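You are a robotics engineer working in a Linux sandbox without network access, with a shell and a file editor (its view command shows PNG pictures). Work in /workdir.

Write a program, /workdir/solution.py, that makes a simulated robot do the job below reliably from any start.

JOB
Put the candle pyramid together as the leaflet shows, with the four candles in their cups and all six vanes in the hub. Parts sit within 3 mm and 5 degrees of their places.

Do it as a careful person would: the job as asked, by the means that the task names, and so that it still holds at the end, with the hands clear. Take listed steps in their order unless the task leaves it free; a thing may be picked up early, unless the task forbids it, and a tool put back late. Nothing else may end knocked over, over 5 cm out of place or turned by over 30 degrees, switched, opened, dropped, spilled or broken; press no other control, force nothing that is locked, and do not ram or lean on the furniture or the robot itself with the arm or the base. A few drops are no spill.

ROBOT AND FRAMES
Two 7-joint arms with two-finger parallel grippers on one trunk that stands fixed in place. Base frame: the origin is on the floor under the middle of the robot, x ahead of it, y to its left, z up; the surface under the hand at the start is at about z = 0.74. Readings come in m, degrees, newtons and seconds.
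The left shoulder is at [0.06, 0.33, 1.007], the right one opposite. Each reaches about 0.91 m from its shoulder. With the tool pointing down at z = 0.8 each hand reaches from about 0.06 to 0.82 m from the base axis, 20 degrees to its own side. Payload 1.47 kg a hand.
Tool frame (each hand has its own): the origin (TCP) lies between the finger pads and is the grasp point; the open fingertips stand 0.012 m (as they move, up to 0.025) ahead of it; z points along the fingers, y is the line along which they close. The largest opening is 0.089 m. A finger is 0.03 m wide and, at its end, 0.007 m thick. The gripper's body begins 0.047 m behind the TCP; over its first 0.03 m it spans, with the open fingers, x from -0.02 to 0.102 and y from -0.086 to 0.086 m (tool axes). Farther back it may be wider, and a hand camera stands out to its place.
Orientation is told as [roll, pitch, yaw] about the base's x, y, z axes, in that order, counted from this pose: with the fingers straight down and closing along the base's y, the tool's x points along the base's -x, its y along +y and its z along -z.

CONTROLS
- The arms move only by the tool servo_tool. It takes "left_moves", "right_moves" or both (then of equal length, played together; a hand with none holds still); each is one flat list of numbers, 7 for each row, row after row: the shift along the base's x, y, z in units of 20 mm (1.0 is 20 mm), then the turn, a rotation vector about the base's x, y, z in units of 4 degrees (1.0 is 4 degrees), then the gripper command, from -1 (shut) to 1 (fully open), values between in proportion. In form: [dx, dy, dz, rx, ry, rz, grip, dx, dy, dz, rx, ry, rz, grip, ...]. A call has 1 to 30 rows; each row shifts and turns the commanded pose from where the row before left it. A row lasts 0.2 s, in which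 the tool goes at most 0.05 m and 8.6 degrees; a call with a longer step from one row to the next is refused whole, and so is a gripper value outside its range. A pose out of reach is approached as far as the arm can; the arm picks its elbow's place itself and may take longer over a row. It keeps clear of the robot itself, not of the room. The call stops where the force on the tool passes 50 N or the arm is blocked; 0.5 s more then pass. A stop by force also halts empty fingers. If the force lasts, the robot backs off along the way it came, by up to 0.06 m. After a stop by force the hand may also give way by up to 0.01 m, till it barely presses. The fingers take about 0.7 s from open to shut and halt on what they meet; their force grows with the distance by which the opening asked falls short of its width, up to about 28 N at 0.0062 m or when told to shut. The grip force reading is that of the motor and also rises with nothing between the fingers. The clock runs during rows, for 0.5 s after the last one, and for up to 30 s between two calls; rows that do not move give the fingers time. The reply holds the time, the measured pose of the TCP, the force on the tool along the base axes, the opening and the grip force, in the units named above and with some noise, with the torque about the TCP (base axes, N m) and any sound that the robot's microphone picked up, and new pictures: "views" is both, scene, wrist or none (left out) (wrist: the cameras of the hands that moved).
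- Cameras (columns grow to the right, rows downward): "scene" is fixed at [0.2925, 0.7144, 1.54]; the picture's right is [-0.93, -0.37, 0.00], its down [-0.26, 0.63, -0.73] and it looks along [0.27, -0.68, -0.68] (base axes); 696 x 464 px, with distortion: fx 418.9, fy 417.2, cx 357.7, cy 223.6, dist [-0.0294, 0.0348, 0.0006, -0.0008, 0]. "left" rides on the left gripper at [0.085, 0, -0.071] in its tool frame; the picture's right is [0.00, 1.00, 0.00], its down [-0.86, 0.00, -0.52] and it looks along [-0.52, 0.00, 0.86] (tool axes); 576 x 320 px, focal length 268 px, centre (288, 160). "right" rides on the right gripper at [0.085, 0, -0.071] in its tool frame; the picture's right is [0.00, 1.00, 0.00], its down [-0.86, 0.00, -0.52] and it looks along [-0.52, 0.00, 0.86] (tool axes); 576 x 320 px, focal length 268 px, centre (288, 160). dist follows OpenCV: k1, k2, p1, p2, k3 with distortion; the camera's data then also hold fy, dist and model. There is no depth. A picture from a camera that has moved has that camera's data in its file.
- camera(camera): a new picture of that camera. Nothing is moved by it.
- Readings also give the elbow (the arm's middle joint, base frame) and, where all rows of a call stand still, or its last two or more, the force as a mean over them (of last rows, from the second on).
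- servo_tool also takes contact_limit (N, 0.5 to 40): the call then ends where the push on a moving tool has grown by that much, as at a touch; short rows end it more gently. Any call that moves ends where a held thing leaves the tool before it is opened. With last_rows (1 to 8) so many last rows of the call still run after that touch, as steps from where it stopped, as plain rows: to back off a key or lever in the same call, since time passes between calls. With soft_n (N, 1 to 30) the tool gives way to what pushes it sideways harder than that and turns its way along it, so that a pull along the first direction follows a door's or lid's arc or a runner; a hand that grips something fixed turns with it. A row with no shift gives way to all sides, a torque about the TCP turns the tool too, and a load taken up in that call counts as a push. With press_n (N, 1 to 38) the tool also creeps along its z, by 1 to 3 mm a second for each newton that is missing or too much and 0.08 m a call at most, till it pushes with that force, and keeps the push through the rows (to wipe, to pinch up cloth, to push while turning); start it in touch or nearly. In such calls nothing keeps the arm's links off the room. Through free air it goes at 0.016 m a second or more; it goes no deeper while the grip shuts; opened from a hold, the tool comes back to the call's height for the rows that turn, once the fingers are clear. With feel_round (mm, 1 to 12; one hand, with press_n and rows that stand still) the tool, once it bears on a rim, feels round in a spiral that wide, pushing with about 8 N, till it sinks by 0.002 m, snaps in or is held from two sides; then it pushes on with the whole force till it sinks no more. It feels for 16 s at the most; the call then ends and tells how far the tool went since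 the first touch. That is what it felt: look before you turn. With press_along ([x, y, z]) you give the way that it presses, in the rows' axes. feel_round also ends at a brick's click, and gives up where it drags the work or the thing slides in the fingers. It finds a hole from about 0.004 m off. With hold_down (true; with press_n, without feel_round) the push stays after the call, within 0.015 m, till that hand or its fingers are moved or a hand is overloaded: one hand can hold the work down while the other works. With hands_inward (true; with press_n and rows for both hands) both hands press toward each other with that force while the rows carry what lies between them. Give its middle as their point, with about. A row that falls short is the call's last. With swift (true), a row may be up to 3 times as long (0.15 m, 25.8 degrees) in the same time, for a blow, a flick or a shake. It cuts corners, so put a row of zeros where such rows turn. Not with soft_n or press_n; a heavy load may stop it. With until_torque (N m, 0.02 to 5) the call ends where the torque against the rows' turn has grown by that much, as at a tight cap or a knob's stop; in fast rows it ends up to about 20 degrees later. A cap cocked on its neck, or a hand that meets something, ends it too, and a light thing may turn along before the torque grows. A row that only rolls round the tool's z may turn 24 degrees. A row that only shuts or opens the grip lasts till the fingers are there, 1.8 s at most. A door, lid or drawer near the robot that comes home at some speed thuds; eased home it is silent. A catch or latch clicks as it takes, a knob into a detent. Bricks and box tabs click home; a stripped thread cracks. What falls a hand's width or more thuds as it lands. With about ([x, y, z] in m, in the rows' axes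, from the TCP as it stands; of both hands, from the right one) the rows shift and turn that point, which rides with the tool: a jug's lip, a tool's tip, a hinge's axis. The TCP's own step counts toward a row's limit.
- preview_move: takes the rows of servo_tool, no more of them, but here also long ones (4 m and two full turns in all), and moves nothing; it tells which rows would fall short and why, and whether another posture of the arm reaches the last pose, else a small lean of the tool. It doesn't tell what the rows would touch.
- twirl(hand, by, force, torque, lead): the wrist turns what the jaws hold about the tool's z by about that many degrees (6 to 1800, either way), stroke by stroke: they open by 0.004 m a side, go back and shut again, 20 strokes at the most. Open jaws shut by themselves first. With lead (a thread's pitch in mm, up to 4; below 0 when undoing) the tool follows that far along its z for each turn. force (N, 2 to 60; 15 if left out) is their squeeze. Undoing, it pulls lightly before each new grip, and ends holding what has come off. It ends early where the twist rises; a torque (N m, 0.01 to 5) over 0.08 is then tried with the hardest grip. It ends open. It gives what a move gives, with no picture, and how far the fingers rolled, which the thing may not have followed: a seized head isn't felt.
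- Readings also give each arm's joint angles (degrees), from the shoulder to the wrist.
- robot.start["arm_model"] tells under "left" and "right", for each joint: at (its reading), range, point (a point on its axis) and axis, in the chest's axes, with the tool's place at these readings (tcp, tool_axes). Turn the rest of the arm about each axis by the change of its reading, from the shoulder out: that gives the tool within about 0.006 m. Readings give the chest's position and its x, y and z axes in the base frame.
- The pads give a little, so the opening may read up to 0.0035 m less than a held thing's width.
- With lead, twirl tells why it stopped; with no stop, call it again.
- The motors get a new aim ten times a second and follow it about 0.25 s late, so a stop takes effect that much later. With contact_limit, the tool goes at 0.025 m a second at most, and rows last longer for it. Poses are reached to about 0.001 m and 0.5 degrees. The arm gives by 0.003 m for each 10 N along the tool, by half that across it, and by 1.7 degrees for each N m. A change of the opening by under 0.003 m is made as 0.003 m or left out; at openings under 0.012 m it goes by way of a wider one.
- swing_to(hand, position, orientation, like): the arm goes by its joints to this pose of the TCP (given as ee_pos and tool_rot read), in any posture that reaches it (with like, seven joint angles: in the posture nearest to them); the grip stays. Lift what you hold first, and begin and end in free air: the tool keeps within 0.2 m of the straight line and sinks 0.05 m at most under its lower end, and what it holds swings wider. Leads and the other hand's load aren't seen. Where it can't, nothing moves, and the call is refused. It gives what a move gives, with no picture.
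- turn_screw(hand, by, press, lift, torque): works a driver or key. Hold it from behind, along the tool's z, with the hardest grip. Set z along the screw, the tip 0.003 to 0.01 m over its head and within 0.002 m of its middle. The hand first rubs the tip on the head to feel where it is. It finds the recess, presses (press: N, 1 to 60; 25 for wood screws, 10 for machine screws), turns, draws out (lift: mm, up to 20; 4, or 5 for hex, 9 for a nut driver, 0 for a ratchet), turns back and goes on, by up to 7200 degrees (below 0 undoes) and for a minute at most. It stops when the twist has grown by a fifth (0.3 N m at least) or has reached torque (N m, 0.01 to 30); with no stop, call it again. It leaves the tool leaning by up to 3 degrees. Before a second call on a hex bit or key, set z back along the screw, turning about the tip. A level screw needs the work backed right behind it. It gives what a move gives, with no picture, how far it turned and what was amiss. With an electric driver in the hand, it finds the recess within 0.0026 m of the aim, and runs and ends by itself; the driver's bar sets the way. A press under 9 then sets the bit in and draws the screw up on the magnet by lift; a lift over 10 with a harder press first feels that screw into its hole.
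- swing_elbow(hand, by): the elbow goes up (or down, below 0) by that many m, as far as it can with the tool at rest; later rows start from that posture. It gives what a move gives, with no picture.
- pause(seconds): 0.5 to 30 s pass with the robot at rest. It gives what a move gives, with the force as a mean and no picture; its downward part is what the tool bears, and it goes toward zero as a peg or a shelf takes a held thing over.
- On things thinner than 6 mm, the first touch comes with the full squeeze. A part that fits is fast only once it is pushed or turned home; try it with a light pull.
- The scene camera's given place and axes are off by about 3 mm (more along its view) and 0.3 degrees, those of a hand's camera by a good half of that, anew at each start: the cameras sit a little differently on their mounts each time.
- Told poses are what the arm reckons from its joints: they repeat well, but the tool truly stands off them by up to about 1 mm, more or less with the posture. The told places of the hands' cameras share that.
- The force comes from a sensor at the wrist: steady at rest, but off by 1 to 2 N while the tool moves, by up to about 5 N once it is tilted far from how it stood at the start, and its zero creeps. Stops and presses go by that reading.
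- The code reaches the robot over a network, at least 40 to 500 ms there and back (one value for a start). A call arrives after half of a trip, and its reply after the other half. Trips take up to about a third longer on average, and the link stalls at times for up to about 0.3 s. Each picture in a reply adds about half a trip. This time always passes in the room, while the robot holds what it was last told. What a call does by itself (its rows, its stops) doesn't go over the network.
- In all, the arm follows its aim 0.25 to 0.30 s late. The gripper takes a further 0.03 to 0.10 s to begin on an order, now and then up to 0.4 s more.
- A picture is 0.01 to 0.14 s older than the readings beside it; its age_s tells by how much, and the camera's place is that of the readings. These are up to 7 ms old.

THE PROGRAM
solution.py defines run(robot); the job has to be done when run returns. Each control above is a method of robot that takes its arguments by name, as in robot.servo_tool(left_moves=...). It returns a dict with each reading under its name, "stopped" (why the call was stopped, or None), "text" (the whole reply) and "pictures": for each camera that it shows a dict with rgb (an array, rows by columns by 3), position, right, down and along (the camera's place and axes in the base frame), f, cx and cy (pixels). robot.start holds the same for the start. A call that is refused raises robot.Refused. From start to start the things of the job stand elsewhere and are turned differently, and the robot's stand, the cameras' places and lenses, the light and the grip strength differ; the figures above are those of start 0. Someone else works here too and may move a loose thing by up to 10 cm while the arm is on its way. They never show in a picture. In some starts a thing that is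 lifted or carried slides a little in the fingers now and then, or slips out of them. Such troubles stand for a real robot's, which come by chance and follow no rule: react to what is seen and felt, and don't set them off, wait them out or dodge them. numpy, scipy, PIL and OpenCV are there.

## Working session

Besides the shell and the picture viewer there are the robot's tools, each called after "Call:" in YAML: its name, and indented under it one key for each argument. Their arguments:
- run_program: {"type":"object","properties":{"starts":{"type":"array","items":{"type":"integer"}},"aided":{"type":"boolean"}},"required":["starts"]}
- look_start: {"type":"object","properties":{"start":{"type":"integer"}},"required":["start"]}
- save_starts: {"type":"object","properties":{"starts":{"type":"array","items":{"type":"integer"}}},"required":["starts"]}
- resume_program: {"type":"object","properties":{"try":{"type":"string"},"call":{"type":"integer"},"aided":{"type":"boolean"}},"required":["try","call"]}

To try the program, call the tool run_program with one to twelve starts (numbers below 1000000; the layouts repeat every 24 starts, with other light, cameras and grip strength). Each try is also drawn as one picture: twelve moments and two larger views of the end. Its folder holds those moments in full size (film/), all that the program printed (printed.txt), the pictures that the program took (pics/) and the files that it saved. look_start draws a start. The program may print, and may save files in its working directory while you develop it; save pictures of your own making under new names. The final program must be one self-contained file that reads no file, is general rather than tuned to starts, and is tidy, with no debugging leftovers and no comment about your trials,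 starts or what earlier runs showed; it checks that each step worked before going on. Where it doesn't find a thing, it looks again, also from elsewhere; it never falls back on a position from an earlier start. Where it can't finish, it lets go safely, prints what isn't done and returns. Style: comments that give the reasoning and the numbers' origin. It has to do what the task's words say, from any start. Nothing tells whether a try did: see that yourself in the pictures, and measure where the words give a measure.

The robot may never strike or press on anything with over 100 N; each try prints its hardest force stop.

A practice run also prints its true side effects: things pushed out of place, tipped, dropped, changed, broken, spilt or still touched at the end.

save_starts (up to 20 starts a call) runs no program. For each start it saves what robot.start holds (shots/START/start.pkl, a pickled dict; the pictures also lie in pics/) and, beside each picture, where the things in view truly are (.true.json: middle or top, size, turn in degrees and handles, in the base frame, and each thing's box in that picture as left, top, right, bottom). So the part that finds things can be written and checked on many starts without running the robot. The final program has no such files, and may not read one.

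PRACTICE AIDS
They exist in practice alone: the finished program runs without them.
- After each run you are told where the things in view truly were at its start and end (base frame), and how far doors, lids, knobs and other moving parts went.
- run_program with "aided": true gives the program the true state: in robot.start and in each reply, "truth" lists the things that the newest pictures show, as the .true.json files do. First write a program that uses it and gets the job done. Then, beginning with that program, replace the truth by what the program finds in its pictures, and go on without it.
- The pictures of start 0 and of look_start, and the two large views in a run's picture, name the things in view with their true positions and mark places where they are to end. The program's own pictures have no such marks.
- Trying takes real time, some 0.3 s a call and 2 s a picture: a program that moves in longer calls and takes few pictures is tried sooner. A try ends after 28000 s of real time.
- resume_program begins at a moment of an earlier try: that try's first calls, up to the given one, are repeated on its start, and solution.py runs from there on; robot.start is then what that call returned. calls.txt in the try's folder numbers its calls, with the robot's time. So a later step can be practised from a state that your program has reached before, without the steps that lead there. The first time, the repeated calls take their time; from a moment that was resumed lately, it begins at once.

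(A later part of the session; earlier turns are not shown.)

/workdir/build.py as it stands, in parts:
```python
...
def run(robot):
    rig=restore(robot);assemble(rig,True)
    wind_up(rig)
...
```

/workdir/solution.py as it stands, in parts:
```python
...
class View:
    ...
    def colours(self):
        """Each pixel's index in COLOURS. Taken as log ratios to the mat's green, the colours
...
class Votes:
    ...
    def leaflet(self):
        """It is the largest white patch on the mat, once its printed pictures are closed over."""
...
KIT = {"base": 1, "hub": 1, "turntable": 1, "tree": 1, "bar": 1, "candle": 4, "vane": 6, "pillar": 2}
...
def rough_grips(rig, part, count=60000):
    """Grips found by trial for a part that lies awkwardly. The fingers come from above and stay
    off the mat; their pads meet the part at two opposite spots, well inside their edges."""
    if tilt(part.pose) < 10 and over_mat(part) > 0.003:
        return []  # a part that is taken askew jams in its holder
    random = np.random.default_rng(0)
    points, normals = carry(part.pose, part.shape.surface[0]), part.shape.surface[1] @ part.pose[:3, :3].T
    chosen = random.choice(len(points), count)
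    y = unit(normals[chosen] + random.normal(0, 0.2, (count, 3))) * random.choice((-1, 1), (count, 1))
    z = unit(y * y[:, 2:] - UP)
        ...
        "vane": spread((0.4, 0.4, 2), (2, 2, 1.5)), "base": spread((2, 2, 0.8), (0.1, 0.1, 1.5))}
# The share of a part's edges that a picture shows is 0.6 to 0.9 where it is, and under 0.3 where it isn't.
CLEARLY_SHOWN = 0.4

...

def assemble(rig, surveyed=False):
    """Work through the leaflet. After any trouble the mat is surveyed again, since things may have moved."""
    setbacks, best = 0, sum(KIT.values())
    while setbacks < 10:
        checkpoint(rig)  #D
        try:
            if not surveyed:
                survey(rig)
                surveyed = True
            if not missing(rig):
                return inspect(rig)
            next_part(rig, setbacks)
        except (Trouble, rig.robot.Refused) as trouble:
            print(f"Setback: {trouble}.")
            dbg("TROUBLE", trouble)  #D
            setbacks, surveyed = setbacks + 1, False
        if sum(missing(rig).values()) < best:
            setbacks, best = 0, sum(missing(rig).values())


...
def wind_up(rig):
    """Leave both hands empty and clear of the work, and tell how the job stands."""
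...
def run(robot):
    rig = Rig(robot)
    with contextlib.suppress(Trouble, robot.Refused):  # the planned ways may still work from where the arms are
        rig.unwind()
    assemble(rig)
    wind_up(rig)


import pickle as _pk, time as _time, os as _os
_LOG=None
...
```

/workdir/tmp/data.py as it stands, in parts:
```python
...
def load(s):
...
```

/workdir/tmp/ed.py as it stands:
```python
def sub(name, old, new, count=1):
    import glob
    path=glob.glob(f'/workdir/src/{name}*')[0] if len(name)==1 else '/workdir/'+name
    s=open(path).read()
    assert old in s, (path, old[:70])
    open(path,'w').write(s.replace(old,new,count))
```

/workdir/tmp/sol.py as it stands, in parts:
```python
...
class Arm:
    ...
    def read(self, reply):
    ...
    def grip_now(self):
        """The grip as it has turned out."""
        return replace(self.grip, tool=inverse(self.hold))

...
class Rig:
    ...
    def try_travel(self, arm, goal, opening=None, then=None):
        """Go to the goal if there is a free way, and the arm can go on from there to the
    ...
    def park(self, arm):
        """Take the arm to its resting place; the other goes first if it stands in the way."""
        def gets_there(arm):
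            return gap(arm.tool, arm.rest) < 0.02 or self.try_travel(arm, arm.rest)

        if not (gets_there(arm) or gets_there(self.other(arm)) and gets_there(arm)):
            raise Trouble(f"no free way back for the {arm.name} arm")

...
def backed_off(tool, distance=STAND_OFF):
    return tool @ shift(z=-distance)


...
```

Call:
resume_program:
  try: "027_start19"
  call: 575

```text
start 19: the program ran to its end; ended at 1004 s after 1 calls; force stops 0; side effects: pyramid vane2 is still touched; picture: runs/028_start19/film.png
truly, at the start (base frame, m): pyramid base middle [0.47, -0.042, 0.764], turned 4.0 degrees; turntable middle [0.889, -0.185, 0.838], turned 88.0 degrees; wooden fir tree middle [0.336, -0.255, 0.777], turned -79.0 degrees; pillar middle [0.697, -0.344, 0.825], turned -93.0 degrees; pillar middle [0.694, -0.394, 0.825], turned -93.0 degrees; bridge bar middle [0.486, 0.211, 0.747], turned -87.0 degrees; candle middle [0.52, -0.273, 0.781], turned -110.0 degrees; candle middle [0.563, -0.288, 0.781], turned -110.0 degrees; candle middle [0.504, -0.316, 0.781], turned -110.0 degrees; candle middle [0.547, -0.331, 0.781], turned -110.0 degrees; vane hub middle [0.575, 0.164, 0.765], turned -76.0 degrees; vane middle [0.553, 0.462, 0.753], turned -166.0 degrees; vane middle [0.723, 0.373, 0.763], turned 0.0 degrees; vane middle [0.558, 0.3, 0.753], turned -94.0 degrees; vane middle [0.723, 0.269, 0.763], turned 0.0 degrees; vane middle [0.405, 0.211, 0.753], turned 86.0 degrees
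truly, at the end (base frame, m): pyramid base middle [0.47, -0.042, 0.764], turned 4.0 degrees; turntable middle [0.47, -0.042, 0.872], turned -162.0 degrees; wooden fir tree middle [0.47, -0.042, 0.855], turned -79.0 degrees; pillar middle [0.548, -0.037, 0.845], turned 93.0 degrees; pillar middle [0.392, -0.047, 0.845], turned -41.0 degrees; bridge bar middle [0.47, -0.042, 0.914], turned -176.0 degrees; candle middle [0.517, 0.027, 0.799], turned -7.0 degrees; candle middle [0.423, -0.11, 0.799], turned -152.0 degrees; candle middle [0.525, -0.104, 0.799], turned 135.0 degrees; candle middle [0.415, 0.021, 0.799], turned -21.0 degrees; vane hub middle [0.47, -0.043, 0.966], turned 94.0 degrees; vane middle [0.404, -0.087, 0.964], turned -146.0 degrees; vane middle [0.475, -0.122, 0.963], turned -86.0 degrees; vane middle [0.301, -0.16, 1.1], turned -155.0 degrees; vane middle [0.541, -0.078, 0.965], turned -26.0 degrees; vane middle [0.411, 0.209, 0.753], turned 80.0 degrees
right [ 0.344 -0.165  1.137] [-0.39  0.79 -0.47] [-25.6, -17.2, 14.9, 121.5, 54.0, 114.6, 116.3] [ 0.0309 -0.3008  1.3019] [ 0.027 -0.325  1.303] [ 0.374 -0.373  1.286] [0.2  0.17]
left [ 0.252 -0.166  1.094] [ 0.93 -0.32 -0.17] [53.5, -5.2, 36.7, 128.0, -89.5, 67.1, -15.3] [0.0442 0.2989 1.303 ] [0.059 0.299 1.303] [ 0.05  -0.029  1.177] [0.36 0.04]
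left hand would fall short: row 1, 2, 3, 4, 5 (row 1: the arm would meet the other arm; short by 0.005 m and 0.0 degrees; no clear posture reaches the last pose from here; it does with the tool turned by [-5.0, -9.0, -11.0] degrees about the base axes)
```

```bash
cd /workdir && python3 - <<'E'
import sys; sys.path.insert(0,'tmp')
from ed import sub
sub('h','''        rig.park(taker)
        if rig.try_travel(giver, pose @ giver.grip_now.tool) \\
                and rig.try_travel(taker, backed_off(pose @ second.tool), second.opening, then=pose @ second.tool):
            break
''','''        giving, taking = pose @ giver.grip_now.tool, pose @ second.tool
        rig.park(taker)
        if rig.try_travel(giver, giving, then=backed_off(giving)) \\
                and rig.try_travel(taker, backed_off(taking), second.opening, then=taking):
            break
''')
E
cat src/a_geometry.py src/b_parts.py
```

```text
import contextlib
import functools
import itertools
from dataclasses import dataclass, replace
from typing import Callable, Sequence

import cv2
import numpy as np
from scipy import ndimage
from scipy.spatial import ConvexHull, KDTree
from scipy.spatial.distance import cdist
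from scipy.spatial.transform import Rotation, Slerp

MM = 0.001
UP = np.array([0.0, 0.0, 1.0])
TABLE = 0.74  # height of the work mat, from the task


# ---------------------------------------------------------------------------
# Poses are 4 x 4 matrices in metres; angles are in degrees unless said otherwise.
# ---------------------------------------------------------------------------

def frame(position=(0, 0, 0), axes=None):
    pose = np.eye(4)
    pose[:3, 3] = position
    if axes is not None:
        pose[:3, :3] = axes
    return pose


def shift(x=0.0, y=0.0, z=0.0):
    return frame((x, y, z))


def turn(axis, degrees):
    i, j = {"x": (1, 2), "y": (2, 0), "z": (0, 1)}[axis]
    pose = np.eye(4)
    pose[i, i] = pose[j, j] = np.cos(np.radians(degrees))
    pose[j, i] = np.sin(np.radians(degrees))
    pose[i, j] = -pose[j, i]
    return pose


def inverse(pose):
    return np.linalg.inv(pose)  # a mere transpose would let rounding errors grow with each correction


def carry(pose, points):
    """Points given in the frame `pose`, expressed in its parent frame."""
    return np.asarray(points) @ pose[:3, :3].T + pose[:3, 3]


def nudge(step):
    """The small motion for a six-vector: a shift and a rotation vector in radians."""
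    return frame(step[:3], cv2.Rodrigues(np.array(step[3:], float))[0])


def as_step(pose):
    return np.r_[pose[:3, 3], Rotation.from_matrix(pose[:3, :3]).as_rotvec()]


def unit(vectors):
    return vectors / np.maximum(np.linalg.norm(vectors, axis=-1, keepdims=True), 1e-12)


def angle_between(a, b):
    return np.degrees(np.arccos(np.clip(np.sum(unit(a) * unit(b), axis=-1), -1, 1)))


def heading(pose):
    return np.degrees(np.arctan2(pose[1, 0], pose[0, 0]))


def tilt(pose):
    return angle_between(pose[:3, 2], UP)


def gap(a, b):
    return np.linalg.norm(a[:3, 3] - b[:3, 3])


def aligning(a, b):
    """The shortest turn that takes direction a to direction b."""
    axis = unit(np.cross(a, b))
    return frame(axes=Rotation.from_rotvec(axis * np.radians(angle_between(a, b))).as_matrix())


def spread(shifts, turns):
    """Standard deviations of a pose in its own axes, from millimetres and degrees."""
    return np.r_[np.broadcast_to(shifts, 3) * MM, np.radians(np.broadcast_to(turns, 3))] + 1e-7


# ---------------------------------------------------------------------------
# Shapes: convex solids for sight lines and clearances, edges for fitting to pictures.
# ---------------------------------------------------------------------------

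BEVELS = unit(np.array([d for d in itertools.product((-1, 0, 1), repeat=3) if any(d)], float))


class Solid:
    """A convex body. The largest height over its planes is close to the distance from it."""

    def __init__(self, corners, colour):
        self.colour = colour
        hull = ConvexHull(corners)
        self.corners = corners[hull.vertices]
        self.facets, self.facet_normals = corners[hull.simplices], hull.equations[:, :3]
        # Bevel planes keep that height near the true distance beside edges and corners.
        normals = np.vstack([hull.equations[:, :3], BEVELS])
        self.normals = normals[np.unique(normals.round(3) + 0.0, axis=0, return_index=True)[1]]
        self.offsets = (self.corners @ self.normals.T).max(axis=0)
        self.low, self.high = corners.min(axis=0), corners.max(axis=0)

    def distance(self, points):
        return (points @ self.normals.T - self.offsets).max(axis=1)

    def blocks(self, points, eye):
        """Which sight lines from the points to the eye pass through the body."""
        inside_by = 0.12 * MM  # an edge on the surface must not be hidden by its own body
        start = points @ self.normals.T - self.offsets + inside_by
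        slope = (eye @ self.normals.T - self.offsets + inside_by) - start
        crossing = -start / np.where(np.abs(slope) < 1e-12, 1e-12, slope)
        enters = np.where(slope < -1e-12, crossing, 0.0).max(axis=1)
        leaves = np.where(slope < -1e-12, 1.0, crossing).min(axis=1)
        return enters < leaves


class Shape:
    """A rigid thing, built up from measures in millimetres."""

    def __init__(self, colour=None, pitch=2.0, plain=False):
        self.colour = colour  # of the solids that are added next
        self.pitch = pitch  # spacing of the sample points along the edges
        self.plain = colour if plain else None  # a plain thing shows no edges but where its colour ends
        self.solids = []
        self.points, self.tangents = np.zeros((0, 3)), np.zeros((0, 3))
        self.walls = np.zeros((0, 5))  # samples of turned surfaces: x, y, z, radius, slope

    def paint(self, colour):
        self.colour = colour
        return self

    def solid(self, corners):
        self.solids.append(Solid(np.array(corners, float) * MM, self.colour))
        return self

    def line(self, corners, closed=False):
        corners = np.array(corners, float)
        for a, b in zip(corners, np.roll(corners, -1, axis=0)[:None if closed else -1]):
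            count = max(1, round(np.linalg.norm(b - a) / self.pitch - 0.26))
            along = (np.arange(count)[:, None] + 1) / (count + 1)
            self.points = np.vstack([self.points, (a + along * (b - a)) * MM])
            self.tangents = np.vstack([self.tangents, np.tile(unit(b - a), (count, 1))])
        return self

    def ring(self, radius, z, at=(0, 0)):
        count = int(np.clip(2 * np.pi * radius / self.pitch, 16, 90))
        c, s = (wave(np.arange(count) * 2 * np.pi / count) for wave in (np.cos, np.sin))
        points = np.c_[at[0] + radius * c, at[1] + radius * s, np.full(count, z)]
        self.points = np.vstack([self.points, points * MM])
        self.tangents = np.vstack([self.tangents, np.c_[-s, c, np.zeros(count)]])
        return self

    def box(self, xs, ys, zs, edges=True):
        self.solid(list(itertools.product(xs, ys, zs)))
        if edges:
            plan = [(xs[0], ys[0]), (xs[1], ys[0]), (xs[1], ys[1]), (xs[0], ys[1])]
            for z in zs:
                self.line([(x, y, z) for x, y in plan], closed=True)
            for x, y in plan:
                self.line([(x, y, z) for z in zs])
        return self

    def turned(self, profile, at=(0, 0), edges=True):
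        """A convex body of revolution; the profile lists (radius, z) from the bottom up."""
        angles = np.radians(np.arange(0, 360, 15 if max(profile)[0] > 20 else 30))
        self.solid([(at[0] + r * np.cos(a), at[1] + r * np.sin(a), z)
                    for r, z in profile for a in angles])
        for (r0, z0), (r1, z1) in zip(profile, profile[1:] if edges else []):
            count = max(1, round((z1 - z0) / self.pitch - 0.26))
            along = (np.arange(count) + 1) / (count + 1)
            wall = np.c_[np.tile(at, (count, 1)), z0 + along * (z1 - z0), r0 + along * (r1 - r0)]
            self.walls = np.vstack([self.walls, np.c_[wall * MM, np.full(count, (r1 - r0) / (z1 - z0))]])
        return self

    def corners(self):
        return np.vstack([solid.corners for solid in self.solids])

    def middle(self):
        return (self.corners.min(axis=0) + self.corners.max(axis=0)) / 2

    def surface(self):
        """Points strewn over the solids' faces, and the outward normal at each."""
        facets = np.vstack([solid.facets for solid in self.solids])
        areas = np.linalg.norm(np.cross(facets[:, 1] - facets[:, 0], facets[:, 2] - facets[:, 0]), axis=1)
        random = np.random.default_rng(0)
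        chosen = random.choice(len(facets), 3000, p=areas ** 0.7 / np.sum(areas ** 0.7))
        points = np.einsum("nk,nkd->nd", random.dirichlet([1, 1, 1], len(chosen)), facets[chosen])
        return points, np.vstack([solid.facet_normals for solid in self.solids])[chosen]

    def contour(self, eye):
        """Edge points and their directions, with the outlines of turned surfaces as seen from the eye."""
        x, y, z, radius, slope = self.walls.T
        cosine = (radius + slope * (eye[2] - z)) / np.maximum(np.hypot(eye[0] - x, eye[1] - y), 1e-9)
        has_outline = np.abs(cosine) < 1
        points, tangents = [self.points], [self.tangents]
        for side in (-1, 1):
            angle = np.arctan2(eye[1] - y, eye[0] - x) + side * np.arccos(np.clip(cosine, -1, 1))
            c, s = np.cos(angle), np.sin(angle)
            points.append(np.c_[x + radius * c, y + radius * s, z][has_outline])
            tangents.append(unit(np.c_[slope * c, slope * s, np.ones(len(c))])[has_outline])
        return np.vstack(points), np.vstack(tangents)

    def hides(self, points, eye):
        hidden = np.zeros(len(points), bool)
        sight = unit(points - eye)
        for solid in self.solids:
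            middle = (solid.low + solid.high) / 2 - eye
            off_line = middle @ middle - (sight @ middle) ** 2
            near = ~hidden & (off_line < np.sum((solid.high - solid.low) ** 2) / 4)
            if near.any():
                hidden[near] = solid.blocks(points[near], eye)
        return hidden

    def distance(self, points, within):
        """Distance of each point from the shape, exact only up to `within` (one value per point)."""
        result = np.full(len(points), np.inf)
        corners = self.corners
        beyond = np.maximum(corners.min(axis=0) - points, points - corners.max(axis=0)).max(axis=1)
        close = np.flatnonzero(beyond < within)
        points, within = points[close], within[close]
        for solid in self.solids if len(close) else []:
            near = np.maximum(solid.low - points, points - solid.high).max(axis=1) < within
            if near.any():
                result[close[near]] = np.minimum(result[close[near]], solid.distance(points[near]))
        return result


# ---------------------------------------------------------------------------
# The kit. All measures (mm) were taken from close-up pictures of the parts.
# Each part's frame has z up along its axis and its origin at its foot.
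# ---------------------------------------------------------------------------

SOCKETS = [(-78, 0), (78, 0)]
CUPS = [(-51.1, -65.35), (-51.1, 65.35), (51.1, -65.35), (51.1, 65.35)]
BASE_TOP, SOCKET_TOP, CUP_TOP, BEARING_TOP = 24, 41.3, 38, 47
SHAFT_LENGTH, DISC_BOTTOM, DISC_TOP, COLLAR_TOP = 217, 26, 32, 54
PILLAR_LENGTH, PILLAR_TENON = 159, 16
HUB_TOP, HUB_BORE, SLOT_RADIUS = 21.7, 38, 31.2
VANE_TENON = 15
BLADE = shift(z=12 * MM) @ turn("x", 28.3)  # the blade's plane in the vane's frame
HOLDER_TOP, LEAFLET_DEPTH = 20, 192


def base_shape():
    shape = Shape("dark").turned([(105, 0), (105, 17), (101, BASE_TOP)], edges=False)
    shape.ring(101, BASE_TOP).ring(105, 17)
    for at in SOCKETS:
        shape.turned([(12.75, BASE_TOP), (12.75, SOCKET_TOP)], at)
        shape.ring(12.75, SOCKET_TOP, at).ring(5.2, SOCKET_TOP, at).ring(12.75, BASE_TOP, at)
    shape.paint("light").turned([(7.8, BASE_TOP), (7.8, BEARING_TOP)]).ring(7.8, BEARING_TOP).ring(4.5, BEARING_TOP)
    for at in CUPS:
        shape.turned([(9.3, BASE_TOP), (9.3, CUP_TOP)], at)
        shape.ring(9.3, CUP_TOP, at).ring(8.2, CUP_TOP, at).ring(15.65, 24.8, at)
    return shape


def turntable_shape():
    shape = Shape("white").turned([(52, DISC_BOTTOM), (52, DISC_TOP)]).ring(52, DISC_BOTTOM).ring(52, DISC_TOP)
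    shape.paint(None).turned([(1.5, 0), (3, 2), (3, DISC_BOTTOM)])
    shape.turned([(9, DISC_TOP), (9, COLLAR_TOP)]).ring(9, DISC_TOP).ring(9, COLLAR_TOP)
    shape.turned([(3, COLLAR_TOP), (3, SHAFT_LENGTH - 2), (1.5, SHAFT_LENGTH)])
    return shape.ring(1.5, SHAFT_LENGTH)


def tree_shape():
    shape = Shape("fir", 1.5).ring(3.7, 75)
    for profile in ([(24, 0), (24, 9.5), (16.5, 19.8)], [(20, 19.8), (20, 29), (13.5, 38.7)],
                    [(16, 38.7), (16, 47), (11, 56.6)], [(12, 56.6), (12, 65.5), (6.3, 75)]):
        shape.turned(profile).ring(*profile[0])
    return shape


def pillar_shape():
    shape = Shape("light", 1.5).turned([(7, 41), (7.8, 62), (7.8, 97), (7, 118)])
    for end in (lambda z: z, lambda z: PILLAR_LENGTH - z):
        for profile in ([(2.8, 0), (4.9, 4), (4.9, PILLAR_TENON)], [(9, PILLAR_TENON), (9, 31), (7, 34)],
                        [(7, 34), (9, 37.5), (7, 41)]):
            shape.turned(sorted(((r, end(z)) for r, z in profile), key=lambda point: point[1]))
        shape.ring(2.8, end(0)).ring(9, end(PILLAR_TENON)).ring(4.9, end(PILLAR_TENON)).ring(9, end(37.5))
    return shape


def bar_shape():
    shape = Shape("dark").box((-94, 94), (-11.8, 11.8), (0, 14))
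    for z in (0, 14):
        shape.ring(3.3, z).ring(5.3, z, SOCKETS[0]).ring(5.3, z, SOCKETS[1])
    return shape


def candle_shape():
    shape = Shape("red", 1.2, plain=True).turned([(5, 0), (7, 2), (7, 63), (2, 70)]).ring(5, 0).ring(7, 2).ring(7, 63)
    return shape.paint(None).turned([(0.6, 70), (0.6, 75)], edges=False)


def hub_shape():
    shape = Shape("red", 1.5).turned([(46, 0), (46, HUB_TOP)]).ring(46, 0).ring(46, HUB_TOP)
    shape.paint("light").turned([(8, HUB_TOP), (9.8, 33), (9.8, 42), (5.2, 50)]).ring(8, HUB_TOP).ring(5.2, 50)
    slot = [(SLOT_RADIUS + x, y, HUB_TOP) for x, y in ((-6.1, -4.1), (6.1, -4.1), (6.1, 4.1), (-6.1, 4.1))]
    for angle in range(0, 360, 60):
        shape.line(carry(turn("z", angle), slot), closed=True)
    return shape


def vane_shape():
    """The origin is where the tenon leaves the block; x runs out along the blade."""
    half = [(20.2, 9.2), (94.2, 23.3), (100, 19.7), (104, 4.3)]
    outline = half + [(x, -y) for x, y in reversed(half)]
    faces = [carry(BLADE, np.array([(x, y, z) for x, y in outline]) * MM) / MM for z in (-1, 1)]
    shape = Shape("light", 1.5).solid(np.vstack(faces)).line(faces[0], closed=True).line(faces[1], closed=True)
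    shape.box((-7.9, 8.9), (-6, 6), (0, 18)).box((8.9, 30.3), (-2.6, 2.6), (10, 16))
    shape.box((-6, 6), (-4, 4), (2 - VANE_TENON, 0))
    return shape.paint(None).box((-4.5, 4.5), (-2.5, 2.5), (-VANE_TENON, 2 - VANE_TENON), edges=False)


def holder_shape(length, width, height=HOLDER_TOP):
    """One of the wooden blocks that the parts come in."""
    return Shape("light", 3).box((-length / 2, length / 2), (-width / 2, width / 2), (0, height))


def leaflet_shape():
    """An A3 sheet that leans back on its stand; the origin is the middle of its lower edge."""
    face = carry(turn("y", 29), [(0, -212, 0), (0, 212, 0), (0, 212, 308), (0, -212, 308)])
    return Shape().solid(np.vstack([face, face[:2] + (LEAFLET_DEPTH, 0, 0)]))


SHAPES = {"base": base_shape(), "turntable": turntable_shape(), "tree": tree_shape(),
          "pillar": pillar_shape(), "bar": bar_shape(), "candle": candle_shape(), "hub": hub_shape(),
          "vane": vane_shape(), "leaflet": leaflet_shape(),
          "rack": holder_shape(48, 320).box((24, 40), (-160, 160), (0, 10)),
          "rest": holder_shape(110, 110, 28), "pillar block": holder_shape(100, 70),
          "candle block": holder_shape(86, 86),
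          # The space that the finished pyramid will take up.
          "pyramid": Shape().box((-94, 94), (-75, 75), (0, 182), False).turned([(138, 220), (138, 275)], edges=False)}


@dataclass(eq=False)
class Part:
    kind: str
    pose: np.ndarray
    seat: "Seat" = None  # where in the pyramid it has been put

    @property
    def shape(self):
        return SHAPES[self.kind]

    @property
    def middle(self):
        return carry(self.pose, self.shape.middle)


def over_mat(part):
    """The height of a part's lowest point."""
    return carry(part.pose, part.shape.corners)[:, 2].min() - TABLE


@dataclass(eq=False)
class Seat:
    """A place for a part: its pose there in the carrier's frame, and how far it slides in."""
    carrier: Part
    local: np.ndarray
    depth: float

    @property
    def pose(self):
        return self.carrier.pose @ self.local


# ---------------------------------------------------------------------------
# The gripper, as measured in pictures from the other hand (tool axes, mm).
# ---------------------------------------------------------------------------

FULL_OPENING = 0.0888
HAND_BODY = Shape().box((-27, 27), (-52, 52), (-130, -47), False).box((62, 112), (-24, 24), (-106, -58), False)
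HAND_BODY.turned([(42, -290), (42, -130)], edges=False)
CAMERA = shift(0.085, 0, -0.071) @ turn("y", -31) @ turn("z", 90)  # from the task


def fingertip(opening):
    """How far the tips stand ahead of the TCP: the fingers swing on links 60 mm long."""
    return 0.025 - 0.06 + np.sqrt(0.06 ** 2 - ((opening - 0.014) / 2) ** 2)


@functools.lru_cache(maxsize=None)
def finger_shadow(opening):
    """What the fingers and their links hide from the hand's own camera."""
    shape, half, tip = Shape(), opening / MM / 2 + 0.3, fingertip(opening) / MM
    for side in (-1, 1):
        shape.box((-16, 16.5), (side * half, side * (half + 8)), (tip - 47, tip + 1), False)
        shape.box((-9, 9), (side * half, side * (half + 14.5)), (tip - 47, tip - 10), False)
        shape.box((-18, 19), (side * (half + 3), side * (half + 45)), (tip - 90, tip - 33), False)
    return shape


def finger_outline(opening):
    """The edges of the wide-open fingers that stand against the background."""
    shape, half, tip = Shape(pitch=1.0), opening / MM / 2, fingertip(opening) / MM
    for side in (-1, 1):
        shape.line([(15, side * (half + 7.57), tip - z) for z in (3, 13)])
        shape.line([(14, side * (half + y), tip - 0.4) for y in (3, 6.5)])
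        shape.line([(x, side * (half + 0.42), tip - 0.7) for x in (-11, 11)])
        shape.line([(-15.4, side * (half + 0.42), tip - z) for z in (4, 26)])
    return shape


@functools.lru_cache(maxsize=None)
def hand_spheres(opening):
    """Spheres that fill the hand: rows of x, y, z, radius and the room to be kept round them."""
    half, tip = opening / MM / 2, fingertip(opening) / MM
    rows = []

    def add(xs, ys, zs, radius, room):
        rows.extend((x, y, z, radius, room) for x, y, z in itertools.product(xs, ys, zs))

    def both(y):
        return -y, y

    add((-11.5, -4, 4, 11.5), both(half + 3.5), [tip - z for z in (3.5, 11, 20, 31, 42)], 3.5, 1)
    add((-4, 4), both(half + 9), (tip - 17, tip - 27), 4.5, 1)
    add((-7, 7), both(half + 12), [tip - 42], 10, 3)
    add([0], both(half + 27), [tip - 58], 11, 4)
    add([0], both(half + 38), [tip - 73], 11, 4)
    add((-11, 11), (-38, -13, 13, 38), [-59], 12, 4)
    add([0], (-24, 0, 24), (-76, -100), 27, 4)
    add([0], (-15, 15), [-128], 35, 5)
    add([0], [0], (-160, -195, -230), 40, 8)
    add([-45], (-8, 8), (-93, -111), 15, 6)  # the box on its back
    add([88], [0], [-82], 24, 6)  # the camera and its strut
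    add([62], [0], [-105], 10, 6)
    add([45], [0], [-118], 10, 6)
    return np.array(rows) * MM
```

```bash
cd /workdir && cat src/d_search.py
```

```text
# ---------------------------------------------------------------------------
# Finding things. Every picture votes on which colour each small cell of space
# has; a part's colours are slid through those votes, and its edges then fitted.
# ---------------------------------------------------------------------------

def lying(roll, pitch, height):
    return shift(z=height * MM) @ turn("y", pitch) @ turn("x", roll)


# How a loose thing lies firmly on the mat (on a face of its convex hull that has its
# centre of mass above it), and how it may also stand, in a holder or just balanced.
FLAT = lying(0, 0, 0)
DROOP = lying(0, 3.4, 0.5)  # a vane's blade pulls it over as far as its slot lets it
RACKED = shift(z=HOLDER_TOP * MM) @ DROOP
FIRM = {"turntable": [lying(0, 27.5, 0.6), lying(0, 105.3, 58.5)],
        "tree": [FLAT, lying(0, 102, 25.5)],
        "pillar": [lying(0, 90, 9)],
        "candle": [FLAT, lying(0, 90, 7)],
        "bar": [FLAT, lying(90, 0, 11.8)],
        "vane": [lying(-80, -6, 6.7), lying(90, -8, 7.1), lying(-32, 13, 14.7), lying(152, 4, 19.3)]}
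STANDING = {"turntable": [lying(0, 0, 6), FLAT], "pillar": [FLAT], "candle": [lying(0, 0, 6)],
            "vane": [lying(0, 3.4, 16)]}
RESTS = {kind: STANDING.get(kind, []) + FIRM.get(kind, [FLAT]) for kind in SHAPES}
# Pillars and vanes have the colour of their holders, so their seats are checked one by one.
SEATS = {"pillar block": ("pillar", [shift(x * MM, 0, 6 * MM) for x in (-25, 25)]),
         "rack": ("vane", [shift(-6 * MM, y * MM) @ RACKED for y in range(-130, 131, 52)])}
ROUND = ("turntable", "tree", "pillar", "candle")  # these look the same when turned about their axis


def fill(views, part, blockers=()):
    """How much of a part has its colour in the pictures; two thirds if none of it can be seen."""
    points, colours, weights = pattern(part.kind, 0)
    points = carry(part.pose, points[weights > 0])
    wanted = np.array([COLOURS.index(colour) for colour in colours[weights > 0]])
    right = seen = 0
    for view in views:
        visible = view.sees(points, blockers)
        found = view.labels[tuple(view.project(points[visible]).round().astype(int).T[::-1])]
        right, seen = right + np.sum(found == wanted[visible]), seen + np.count_nonzero(found)
    return (right + 2) / (seen + 3)


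class Votes:
    """What the pictures say about the cells over a stretch of the table."""

    def __init__(self, views, low, high, pitch):
        self.views, self.pitch, self.origin = views, pitch, np.array([*low, TABLE])
        ranges = [np.arange(a, b, pitch, dtype=np.float32) for a, b in zip(self.origin, (*high, TABLE + 0.155))]
        self.cells = np.stack(np.meshgrid(*ranges, indexing="ij"), axis=-1)
        self.pixels = [view.project(self.cells.reshape(len(self.cells), -1, 3)).round().clip(-1, 999).astype(np.int16)
                       for view in views]
        self.labels = [view.labels for view in views]
        self.claimed = [np.zeros(labels.shape, bool) for labels in self.labels]
        self.seen = self.gather([labels > 0 for labels in self.labels])

    def gather(self, images):
        total = sum(cv2.remap(image.astype(np.float32), pixels, None, cv2.INTER_NEAREST)
                    for image, pixels in zip(images, self.pixels))
        return total.reshape(self.cells.shape[:3])

    def share(self, colour):
        """1 where all pictures agree on the colour. Another colour may be something in front,
        but bare mat behind a cell shows that it is empty. The right colour says little where
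        a known thing already accounts for it."""
        worth = np.array([{colour: 1.0, "unseen": 0.0}.get(name, -1.5 if name == "mat" else -0.5) for name in COLOURS])
        votes = self.gather([np.where(claimed, np.minimum(worth[labels], 0.35), worth[labels])
                             for labels, claimed in zip(self.labels, self.claimed)])
        return np.clip(votes / np.maximum(self.seen, 1.5), 0, 1)

    def claim(self, part):
        own = [COLOURS.index(solid.colour) for solid in part.shape.solids if solid.colour]
        for view, labels, claimed in zip(self.views, self.labels, self.claimed):
            border = int(view.focal * 0.003 / np.linalg.norm(part.middle - view.eye)) + 1
            covered = view.silhouette(part.shape, part.pose, border)
            claimed |= covered & (np.isin(labels, own) if own else labels != COLOURS.index("light"))

    def nearest_views(self, point):
        views = sorted(self.views, key=lambda view: np.linalg.norm(view.eye - point))
        return [view for view in views if view.sees(point[None], [])[0]][:4]

    def largest(self, mask):
        """The x and y of the cells in the largest patch of a map."""
        patches, _ = ndimage.label(mask)
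        return self.cells[:, :, 0, :2][patches == np.argmax(np.bincount(patches.ravel(), minlength=2)[1:]) + 1]

    def mat_corners(self):
        on_mat = self.largest(self.share("mat")[:, :, 0] > 0.6)
        return on_mat.min(axis=0), on_mat.max(axis=0)

    def leaflet(self):
        """It is the largest white patch on the mat, once its printed pictures are closed over."""
        white = ndimage.binary_closing(self.share("white")[:, :, 0] > 0.38, iterations=3)
        patch = self.largest(ndimage.binary_opening(white, np.ones((9, 9))))
        if len(patch) * self.pitch ** 2 < 0.04:
            return None
        middle, _, angle = cv2.minAreaRect(patch / MM)
        facing = turn("z", (angle + 45) % 90 - 45)
        return Part("leaflet", shift(*np.array(middle) * MM, TABLE) @ facing @ shift(x=-LEAFLET_DEPTH / 2 * MM))

    def seated(self, holder, known):
        """The parts that stand in a holder's seats."""
        kind, seats = SEATS[holder.kind]
        away = holder.pose @ turn("z", 0 if holder.pose[0, 0] > 0 else 180)  # the blades point away from the robot
        found = []
        for pose in (away @ seat for seat in seats):
            if any(part.kind == kind and gap(part.pose, pose) < 0.01 for part in known):
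                continue
            fit = fit_pose(SHAPES[kind], pose, self.nearest_views(pose[:3, 3]), spread((1.5, 1.5, 0.5), 1.5), reach=3,
                           blockers=[(part.shape, part.pose) for part in known])
            dbg("      seat", kind, "%.2f %.2f" % (fit.support, fill(self.views, Part(kind, fit.pose))), fmt(inverse(pose) @ fit.pose))  #D
            if fit.support > 0.4 and fill(self.views, Part(kind, fit.pose)) > 0.9:
                found.append(Part(kind, fit.pose))
        return found

    def claim_beyond(self, low, high):
        """The tables next to the mat have their own colours and clutter."""
        for view, claimed in zip(self.views, self.claimed):
            ground = view.onto(np.indices(claimed.shape)[::-1].transpose(1, 2, 0), TABLE)[..., :2]
            claimed |= np.any((ground < low + 0.005) | (ground > high - 0.005), axis=-1)


@functools.lru_cache(maxsize=None)
def pattern(kind, rest_index):
    """Points that have a colour (weight above 0) or, just beside the thing, don't have it."""
    shape, rest, random = SHAPES[kind], RESTS[kind][rest_index], np.random.default_rng(0)
    points, colours, body = [], [], []
    for solid in shape.solids:
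        inside = random.uniform(solid.low, solid.high, (30000, 3))
        inside = inside[solid.distance(inside) < 0]
        inside = inside[carry(rest, inside)[:, 2] < 0.15]
        if solid.colour:
            chosen = list(inside[:24 if points else 72])  # the first solid is the main one
            points, colours = points + chosen, colours + [solid.colour] * len(chosen)
            body.append(carry(rest, inside[:4000]))
    body = np.vstack(body)
    angles = random.uniform(0, 2 * np.pi, (8, len(body)))
    beside = (body + 0.008 * np.stack([np.cos(angles), np.sin(angles), 0 * angles], axis=-1)).reshape(-1, 3)
    beside = beside[KDTree(body[:, :2]).query(beside[:, :2])[0] > 0.006]
    beside = carry(inverse(rest), random.permutation(beside)[:96])
    weights = np.r_[np.full(len(points), 1 / len(points)), np.full(len(beside), -1 / len(beside))]
    return np.vstack([points, beside]), np.array(colours + colours[:1] * len(beside)), weights


def freedom(kind):
    """How far a loose thing may be from a guess, as a motion about its middle in the base's
    axes. Vanes may lean on other things and the turntable tips; the rest lie level."""
    return {"vane": spread(3, 6), "turntable": spread((4, 4, 2), 3)}.get(kind, spread((4, 4, 0.2), (0.05, 0.05, 4)))


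class Search:
    """The hunt for one kind of thing in a set of votes."""

    def __init__(self, votes, kind):
        self.votes, self.kind, self.shape = votes, kind, SHAPES[kind]
        self.shares = {colour: votes.share(colour) for colour in {solid.colour for solid in self.shape.solids} - {None}}

    def scores(self, index, poses):
        """The match in colour, up to 1, of each pose."""
        points, colours, weights = pattern(self.kind, index)
        cells = (np.array([carry(pose, points) for pose in poses]) - self.votes.origin) / self.votes.pitch
        cells[..., 2] = np.maximum(cells[..., 2], 0)
        return sum(ndimage.map_coordinates(self.shares[colour], cells[:, colours == colour].transpose(2, 0, 1), order=1)
                   @ weights[colours == colour] for colour in set(colours))

    def slide(self):
        """Guesses (score, way of lying, pose), the best first: a few places for each heading."""
        found, pitch, size = [], self.votes.pitch, self.votes.seen.shape
        for index, rest in enumerate(RESTS[self.kind]):
            points, colours, weights = pattern(self.kind, index)
            anchor = carry(rest, points[:72].mean(axis=0))
            layer = self.shares[colours[0]][:, :, round(anchor[2] / pitch)]
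            spots = np.argwhere(ndimage.maximum_filter(layer, 3) > 0.55)
            spots = spots[::1 + len(spots) // 4000]
            flat = np.ravel_multi_index((*spots.T, 0), size)
            upright_round = self.kind in (*ROUND, "hub") and tilt(rest) < 1
            for angle in range(0, 60 if upright_round else 360, 6) if len(spots) else []:
                pose = turn("z", angle) @ frame(-anchor * (1, 1, 0)) @ rest
                offsets = np.round(carry(pose, points) / pitch).astype(int) @ (size[1] * size[2], size[2], 1)
                scores = sum(self.shares[colour].take(flat[:, None] + offsets[colours == colour], mode="clip")
                             @ weights[colours == colour] for colour in set(colours))
                for _ in range(3):
                    spot = spots[scores.argmax()]
                    found.append((scores.max(), index, frame(self.votes.cells[(*spot, 0)]) @ pose))
                    scores[np.linalg.norm(spots - spot, axis=1) * pitch < 0.03] = 0
        return sorted(found, key=lambda guess: -guess[0])

    def climb(self, index, pose):
        """Improve a guess by trying small changes to it."""
        random = np.random.default_rng(0)
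        for size in np.geomspace(1, 0.15, 12):
            middle = frame(carry(pose, self.shape.middle))
            steps = random.normal(size=(50, 6)) * freedom(self.kind) * size * (np.arange(50) > 0)[:, None]
            poses = [middle @ nudge(step) @ inverse(middle) @ pose for step in steps]
            pose = poses[self.scores(index, poses).argmax()]
        return pose

    def best(self, known, tries=12):
        """The best match that isn't one of the known things, and how good it is (up to 2)."""
        blockers = [(part.shape, part.pose) for part in known]
        taken = [part.middle for part in known if part.kind == self.kind]
        results, tried = [(None, 0.0)], []
        for score, index, pose in self.slide():
            if len(tried) == tries or score < 0.15 or score + 1.1 < max(quality for _, quality in results):
                break
            middle = carry(pose, self.shape.middle)
            alike = [other for other in tried if other[0] == index and np.linalg.norm(other[1] - middle) < 0.02]
            if any(np.linalg.norm(other - middle) < 0.012 for other in taken) or len(alike) >= self.headings(index) \
                    or any(angle_between(other[2], pose[:3, 0]) < 10 for other in alike):
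                continue
            tried.append((index, middle, pose[:3, 0]))
            pose = self.climb(index, pose)
            fit = fit_pose(self.shape, pose, self.votes.nearest_views(middle), freedom(self.kind), frame(middle),
                           blockers, reach=4)
            if len(fit.shown) > 30 and all(np.linalg.norm(other - carry(fit.pose, self.shape.middle)) > 0.012 for other in taken):
                results.append((Part(self.kind, fit.pose), self.scores(index, [fit.pose])[0] + fit.support))
                dbg("      try", self.kind, index, "%.2f %.2f %.2f" % (score, results[-1][1] - fit.support, fit.support), middle.round(3), round(heading(fit.pose)), round(tilt(fit.pose)))  #D
        return max(results, key=lambda result: result[1])

    def headings(self, index):
        """How many headings are worth a try at one place: colours don't show the hub's slots."""
        upright = tilt(RESTS[self.kind][index]) < 1
        return 4 if self.kind == "hub" else 1 if upright and self.kind in ROUND else 2


KIT = {"base": 1, "hub": 1, "turntable": 1, "tree": 1, "bar": 1, "candle": 4, "vane": 6, "pillar": 2}
HOLDERS = ("rack", "pillar block", "candle block", "rest")


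def take_stock(votes, known):
    """Add what the votes show to the known things. Light wood comes last: first the
    holders with what stands in them, so that only loose pieces are left over."""
    for part in known:
        votes.claim(part)
    # True things score 1.1 to 1.8, the dark tree down to 0.8; chance likenesses under 1, and less in the
    # rare colours. One block is much like another, so the clear matches among them are settled first.
    for kinds, least in ((("base", "hub", "turntable", "bar", "candle"), 0.9), (("tree",), 0.65),
                         (HOLDERS, 1.25), (HOLDERS, 1.05), (("vane", "pillar"), 1.0)):
        for kind in kinds:
            while sum(part.kind == kind for part in known) < KIT.get(kind, 1):
                part, quality = Search(votes, kind).best(known)
                dbg("   found", kind, "%.2f" % quality, part and part.middle.round(3))  #D
                if quality < least:
                    break
                for found in [part] + (votes.seated(part, known + [part]) if kind in SEATS else []):
                    votes.claim(found)
                    known.append(found)
```

```bash
cd /workdir && for d in runs/027_* runs/022_start{27,28,29,31,39} runs/021_*; do echo -n "$d: "; tail -120 $d/log.txt | grep -E "^ +(vane|hub|candle|tree|turntable|pillar) +sup" | awk '{for(i=1;i<=NF;i++) if($i=="tilt"){split($(i+1),a,"/"); if(a[2]>m[$1]) m[$1]=a[2]}} END{for(k in m) printf "%s %s  ",k,m[k]; print ""}'; done; python3 -c "
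import json,glob
t=json.load(open(glob.glob('/workdir/shots/19/pics/*scene*.true.json')[0]))
print(json.dumps(t)[:1500])"
```

```text
runs/027_start11: pillar   vane 4.0  turntable   hub   candle   tree   
runs/027_start16: pillar   vane 4.0  turntable   hub   candle   tree   
runs/027_start19: pillar   vane 4.0  turntable   hub 1.0  candle   tree   
runs/027_start21: pillar   vane 4.0  turntable   hub   candle   tree   
runs/027_start22: pillar   vane 4.0  turntable   hub 1.0  candle   tree   
runs/027_start38: pillar   vane 5.0  turntable 1.0  hub 1.0  candle   tree 1.0  
runs/022_start27: pillar   vane 4.0  turntable   hub   candle   tree   
runs/022_start28: pillar   vane 4.0  turntable 1.0  hub   candle   tree 1.0  
runs/022_start29: pillar   vane 4.0  turntable   hub   candle   tree   
runs/022_start31: pillar   vane 4.0  turntable   hub 1.0  candle   tree   
runs/022_start39: pillar   vane 4.0  turntable   hub   candle   tree   
runs/021_start0: pillar   vane 4.0  turntable   hub   candle   tree   
runs/021_start10: pillar   vane 4.0  turntable   hub   candle   tree   
runs/021_start13: pillar   vane 4.0  turntable   hub 1.0  candle   tree   
runs/021_start17: pillar   vane 4.0  turntable 1.0  hub 1.0  candle   tree 1.0  
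runs/021_start18: pillar   vane 4.0  turntable   hub   candle   tree   
runs/021_start8: pillar   vane 4.0  turntable   hub 1.0  candle   tree   
{"time_s": 0.0, "things": [{"name": "pyramid base", "centre": [0.47, -0.042, 0.764], "size": [0.21, 0.21, 0.047], "yaw": 4.0, "tilt": 0, "foot_top_z": [0.74, 0.787], "box": [359, 224, 431, 273]}, {"name": "turntable", "centre": [0.889, -0.185, 0.838], "size": [0.104, 0.104, 0.217], "yaw": 88.0, "tilt": 27, "foot_top_z": [0.713, 0.962], "box": [271, 147, 314, 205]}, {"name": "wooden fir tree", "centre": [0.336, -0.255, 0.777], "size": [0.048, 0.048, 0.075], "yaw": -79.0, "tilt": 0, "foot_top_z": [0.74, 0.815], "box": [448, 202, 464, 228]}, {"name": "pillar", "centre": [0.697, -0.344, 0.825], "size": [0.018, 0.018, 0.159], "yaw": -93.0, "tilt": 0, "foot_top_z": [0.746, 0.905], "box": [358, 145, 364, 184]}, {"name": "pillar", "centre": [0.694, -0.394, 0.825], "size": [0.018, 0.018, 0.159], "yaw": -93.0, "tilt": 0, "foot_top_z": [0.746, 0.905], "box": [364, 139, 370, 177]}, {"name": "bridge bar", "centre": [0.486, 0.211, 0.747], "size": [0.188, 0.024, 0.014], "yaw": -87.0, "tilt": 0, "foot_top_z": [0.74, 0.754], "box": [342, 277, 373, 328]}, {"name": "candle", "centre": [0.52, -0.273, 0.781], "size": [0.014, 0.014, 0.07], "yaw": -110.0, "tilt": 0, "foot_top_z": [0.746, 0.816], "box": [401, 188, 406, 205]}, {"name": "candle", "centre": [0.563, -0.288, 0.781], "size": [0.014, 0.014, 0.07], "yaw": -110.0, "tilt": 0, "foot_top_z": [0.746, 0.816], "box": [390, 184, 395, 200]}, {"name": "candle", "centre": [0.504, -0.316, 0.781], "size": [0.014, 0.014, 0.07], "yaw": -110.0, "tilt": 0, 
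```

View /workdir/runs/027_start22/film.png

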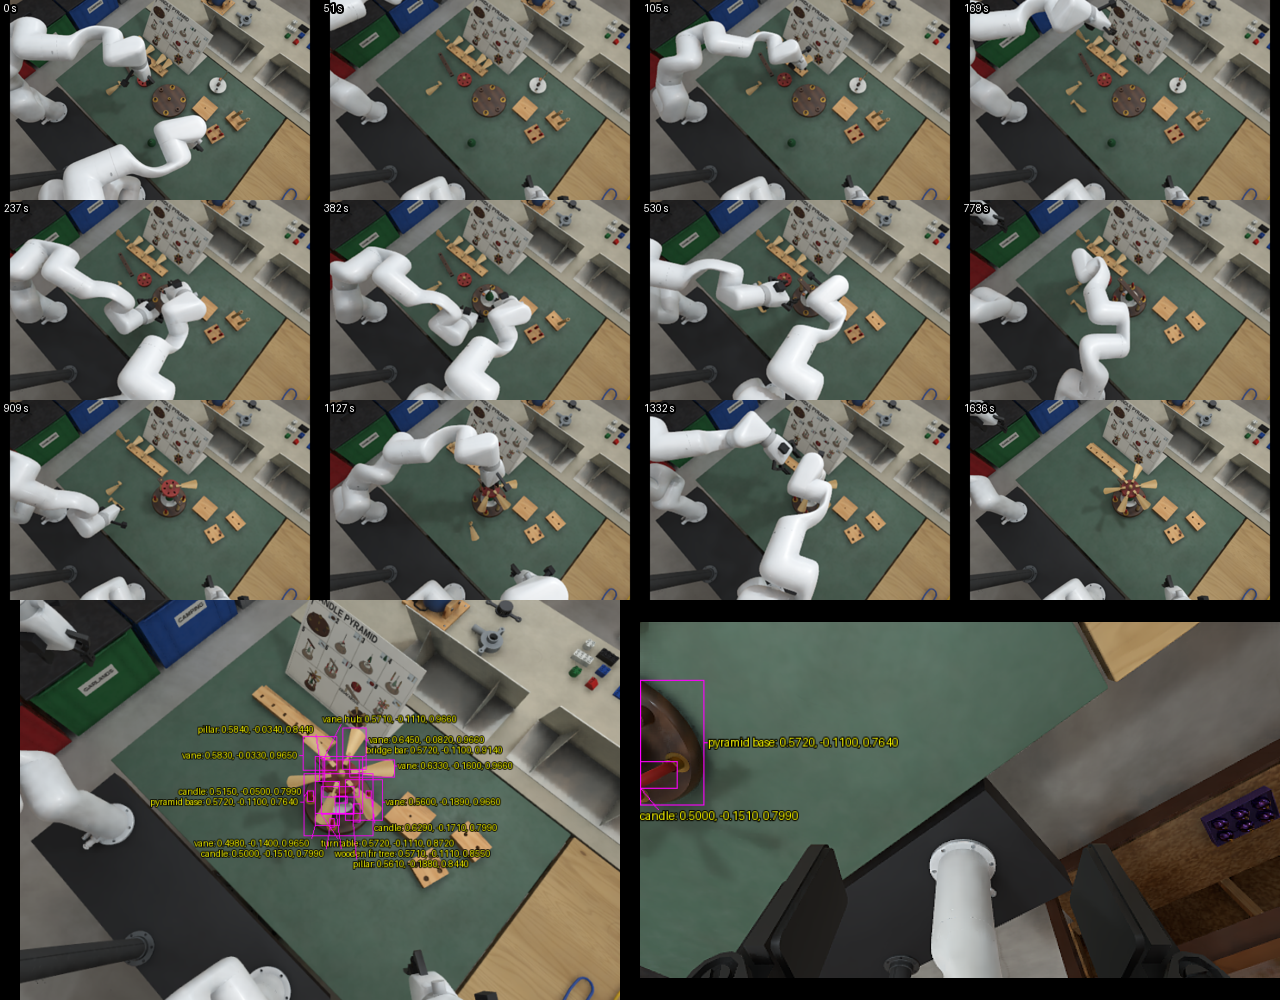

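```bash
cd /workdir && python3 - <<'E'
import glob,re
n=0
for f in sorted(glob.glob('runs/0[12]*_start*/log.txt')):
    L=open(f).read().splitlines()
    if sum('CHECKPOINT' in l for l in L)>5: n+=1
    takes=0
    for i,l in enumerate(L):
        if l.strip().startswith('weight'): takes+=1
        if 'slipped out' in l:
            j=i
            while not L[j].startswith('take'): j-=1
            rows=[x for x in L[j:i] if 'rows' in x]
            print(f.split('/')[1],'pick#',takes,l[8:30],'| calls since take',len(rows),'|',rows[-1].split('err')[0].strip(),rows[-1][rows[-1].find('] w')+2:][:40], rows[-1].split()[-1])
print(n)
E
```

```text
017_start11 pick# 0 the tree has slipped o | calls since take 4 | rows left 9 w 0.0  stopped in row 8 (left hand): the 185.9
020_start9 pick# 19 the vane has slipped o | calls since take 5 | rows left 25 w 0.0 ELB [ 19. -95. -28.] stopped in ro 1817.0
022_start39 pick# 17 the vane has slipped o | calls since take 5 | rows left 30 w 0.0  stopped in row 22 (left hand): th 1253.6
027_start11 pick# 10 the hub has slipped ou | calls since take 5 | rows left 24 w 0.0  stopped in row 5 (left hand): the 589.5
027_start19 pick# 15 the vane has slipped o | calls since take 5 | rows left 23 w 0.0  stopped in row 5 (left hand): the 909.4
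027_start22 pick# 13 the vane has slipped o | calls since take 5 | rows left 16 w 0.0  stopped in row 8 (left hand): the 912.0
31
```

```bash
cd /workdir && python3 - <<'E'
import sys; sys.path.insert(0,'tmp')
from ed import sub
sub('a','import contextlib\n','''"""Put the candle pyramid together in the leaflet's order: onto the base go the turntable,
the tree, two pillars, the bar, four candles, the hub and six vanes.

Each part is known by its shape and colours. The hand cameras survey the mat, and the shapes are
fitted to the pictures. For each step a hand, a grip and a free way are planned; a part that lies
badly is handed over, or first laid down somewhere handier. The holes leave under a millimetre of
play, so the other hand watches from the side while a part is lined up, felt into its seat and let
go. After any setback the mat is surveyed anew, and the work goes on from what is there.
"""
import contextlib
''')
sub('h','''def assemble(rig, surveyed=False):
    """Work through the leaflet. After any trouble the mat is surveyed again, since things may have moved."""
    setbacks, best = 0, sum(KIT.values())
''','''def assemble(rig):
    """Work through the leaflet. After any trouble the mat is surveyed again, since things may
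    have moved. Ten setbacks with no part gained mean that trying on won't help."""
    setbacks, best, surveyed = 0, sum(KIT.values()), False
    surveyed = rig.mat is not None  #D
''')
sub('h','''    assemble(rig)
    wind_up(rig)
''','''    try:
        assemble(rig)
    finally:
        wind_up(rig)
''')
sub('build.py','assemble(rig,True)','assemble(rig)')
sub('f','Grips found by trial for a part','Grips drawn at random for a part')
sub('d','''    # True things score 1.1 to 1.8, the dark tree down to 0.8; chance likenesses under 1, and less in the
    # rare colours. One block is much like another, so the clear matches among them are settled first.
''','''    # A match earns up to 1 for its colours and 1 for its edges. Half of that is asked for; less in the rare
    # colours, where nothing else is like it. One block is much like another, so the clear ones come first.
''')
sub('g','''# The share of a part's edges that a picture shows is 0.6 to 0.9 where it is, and under 0.3 where it isn't.
''','''# A share of a part's edges. Shadow and blur hide up to half of them; grain and clutter mimic under a third.
''')
E
python3 build.py --final && python3 -c "import solution" && grep -n "dbg\|#D\|checkpoint\|fitted(\|seen(\| sent(\|truth\|open(" solution.py; wc -l solution.py; awk 'length>125' solution.py | wc -l; python3 -m pyflakes solution.py 2>&1 | head; rm -rf tmp/src_029; cp -r src tmp/src_029; cp solution.py tmp/final_029.py
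```

```text
2312 solution.py
7
python3.13: No module named pyflakes
```

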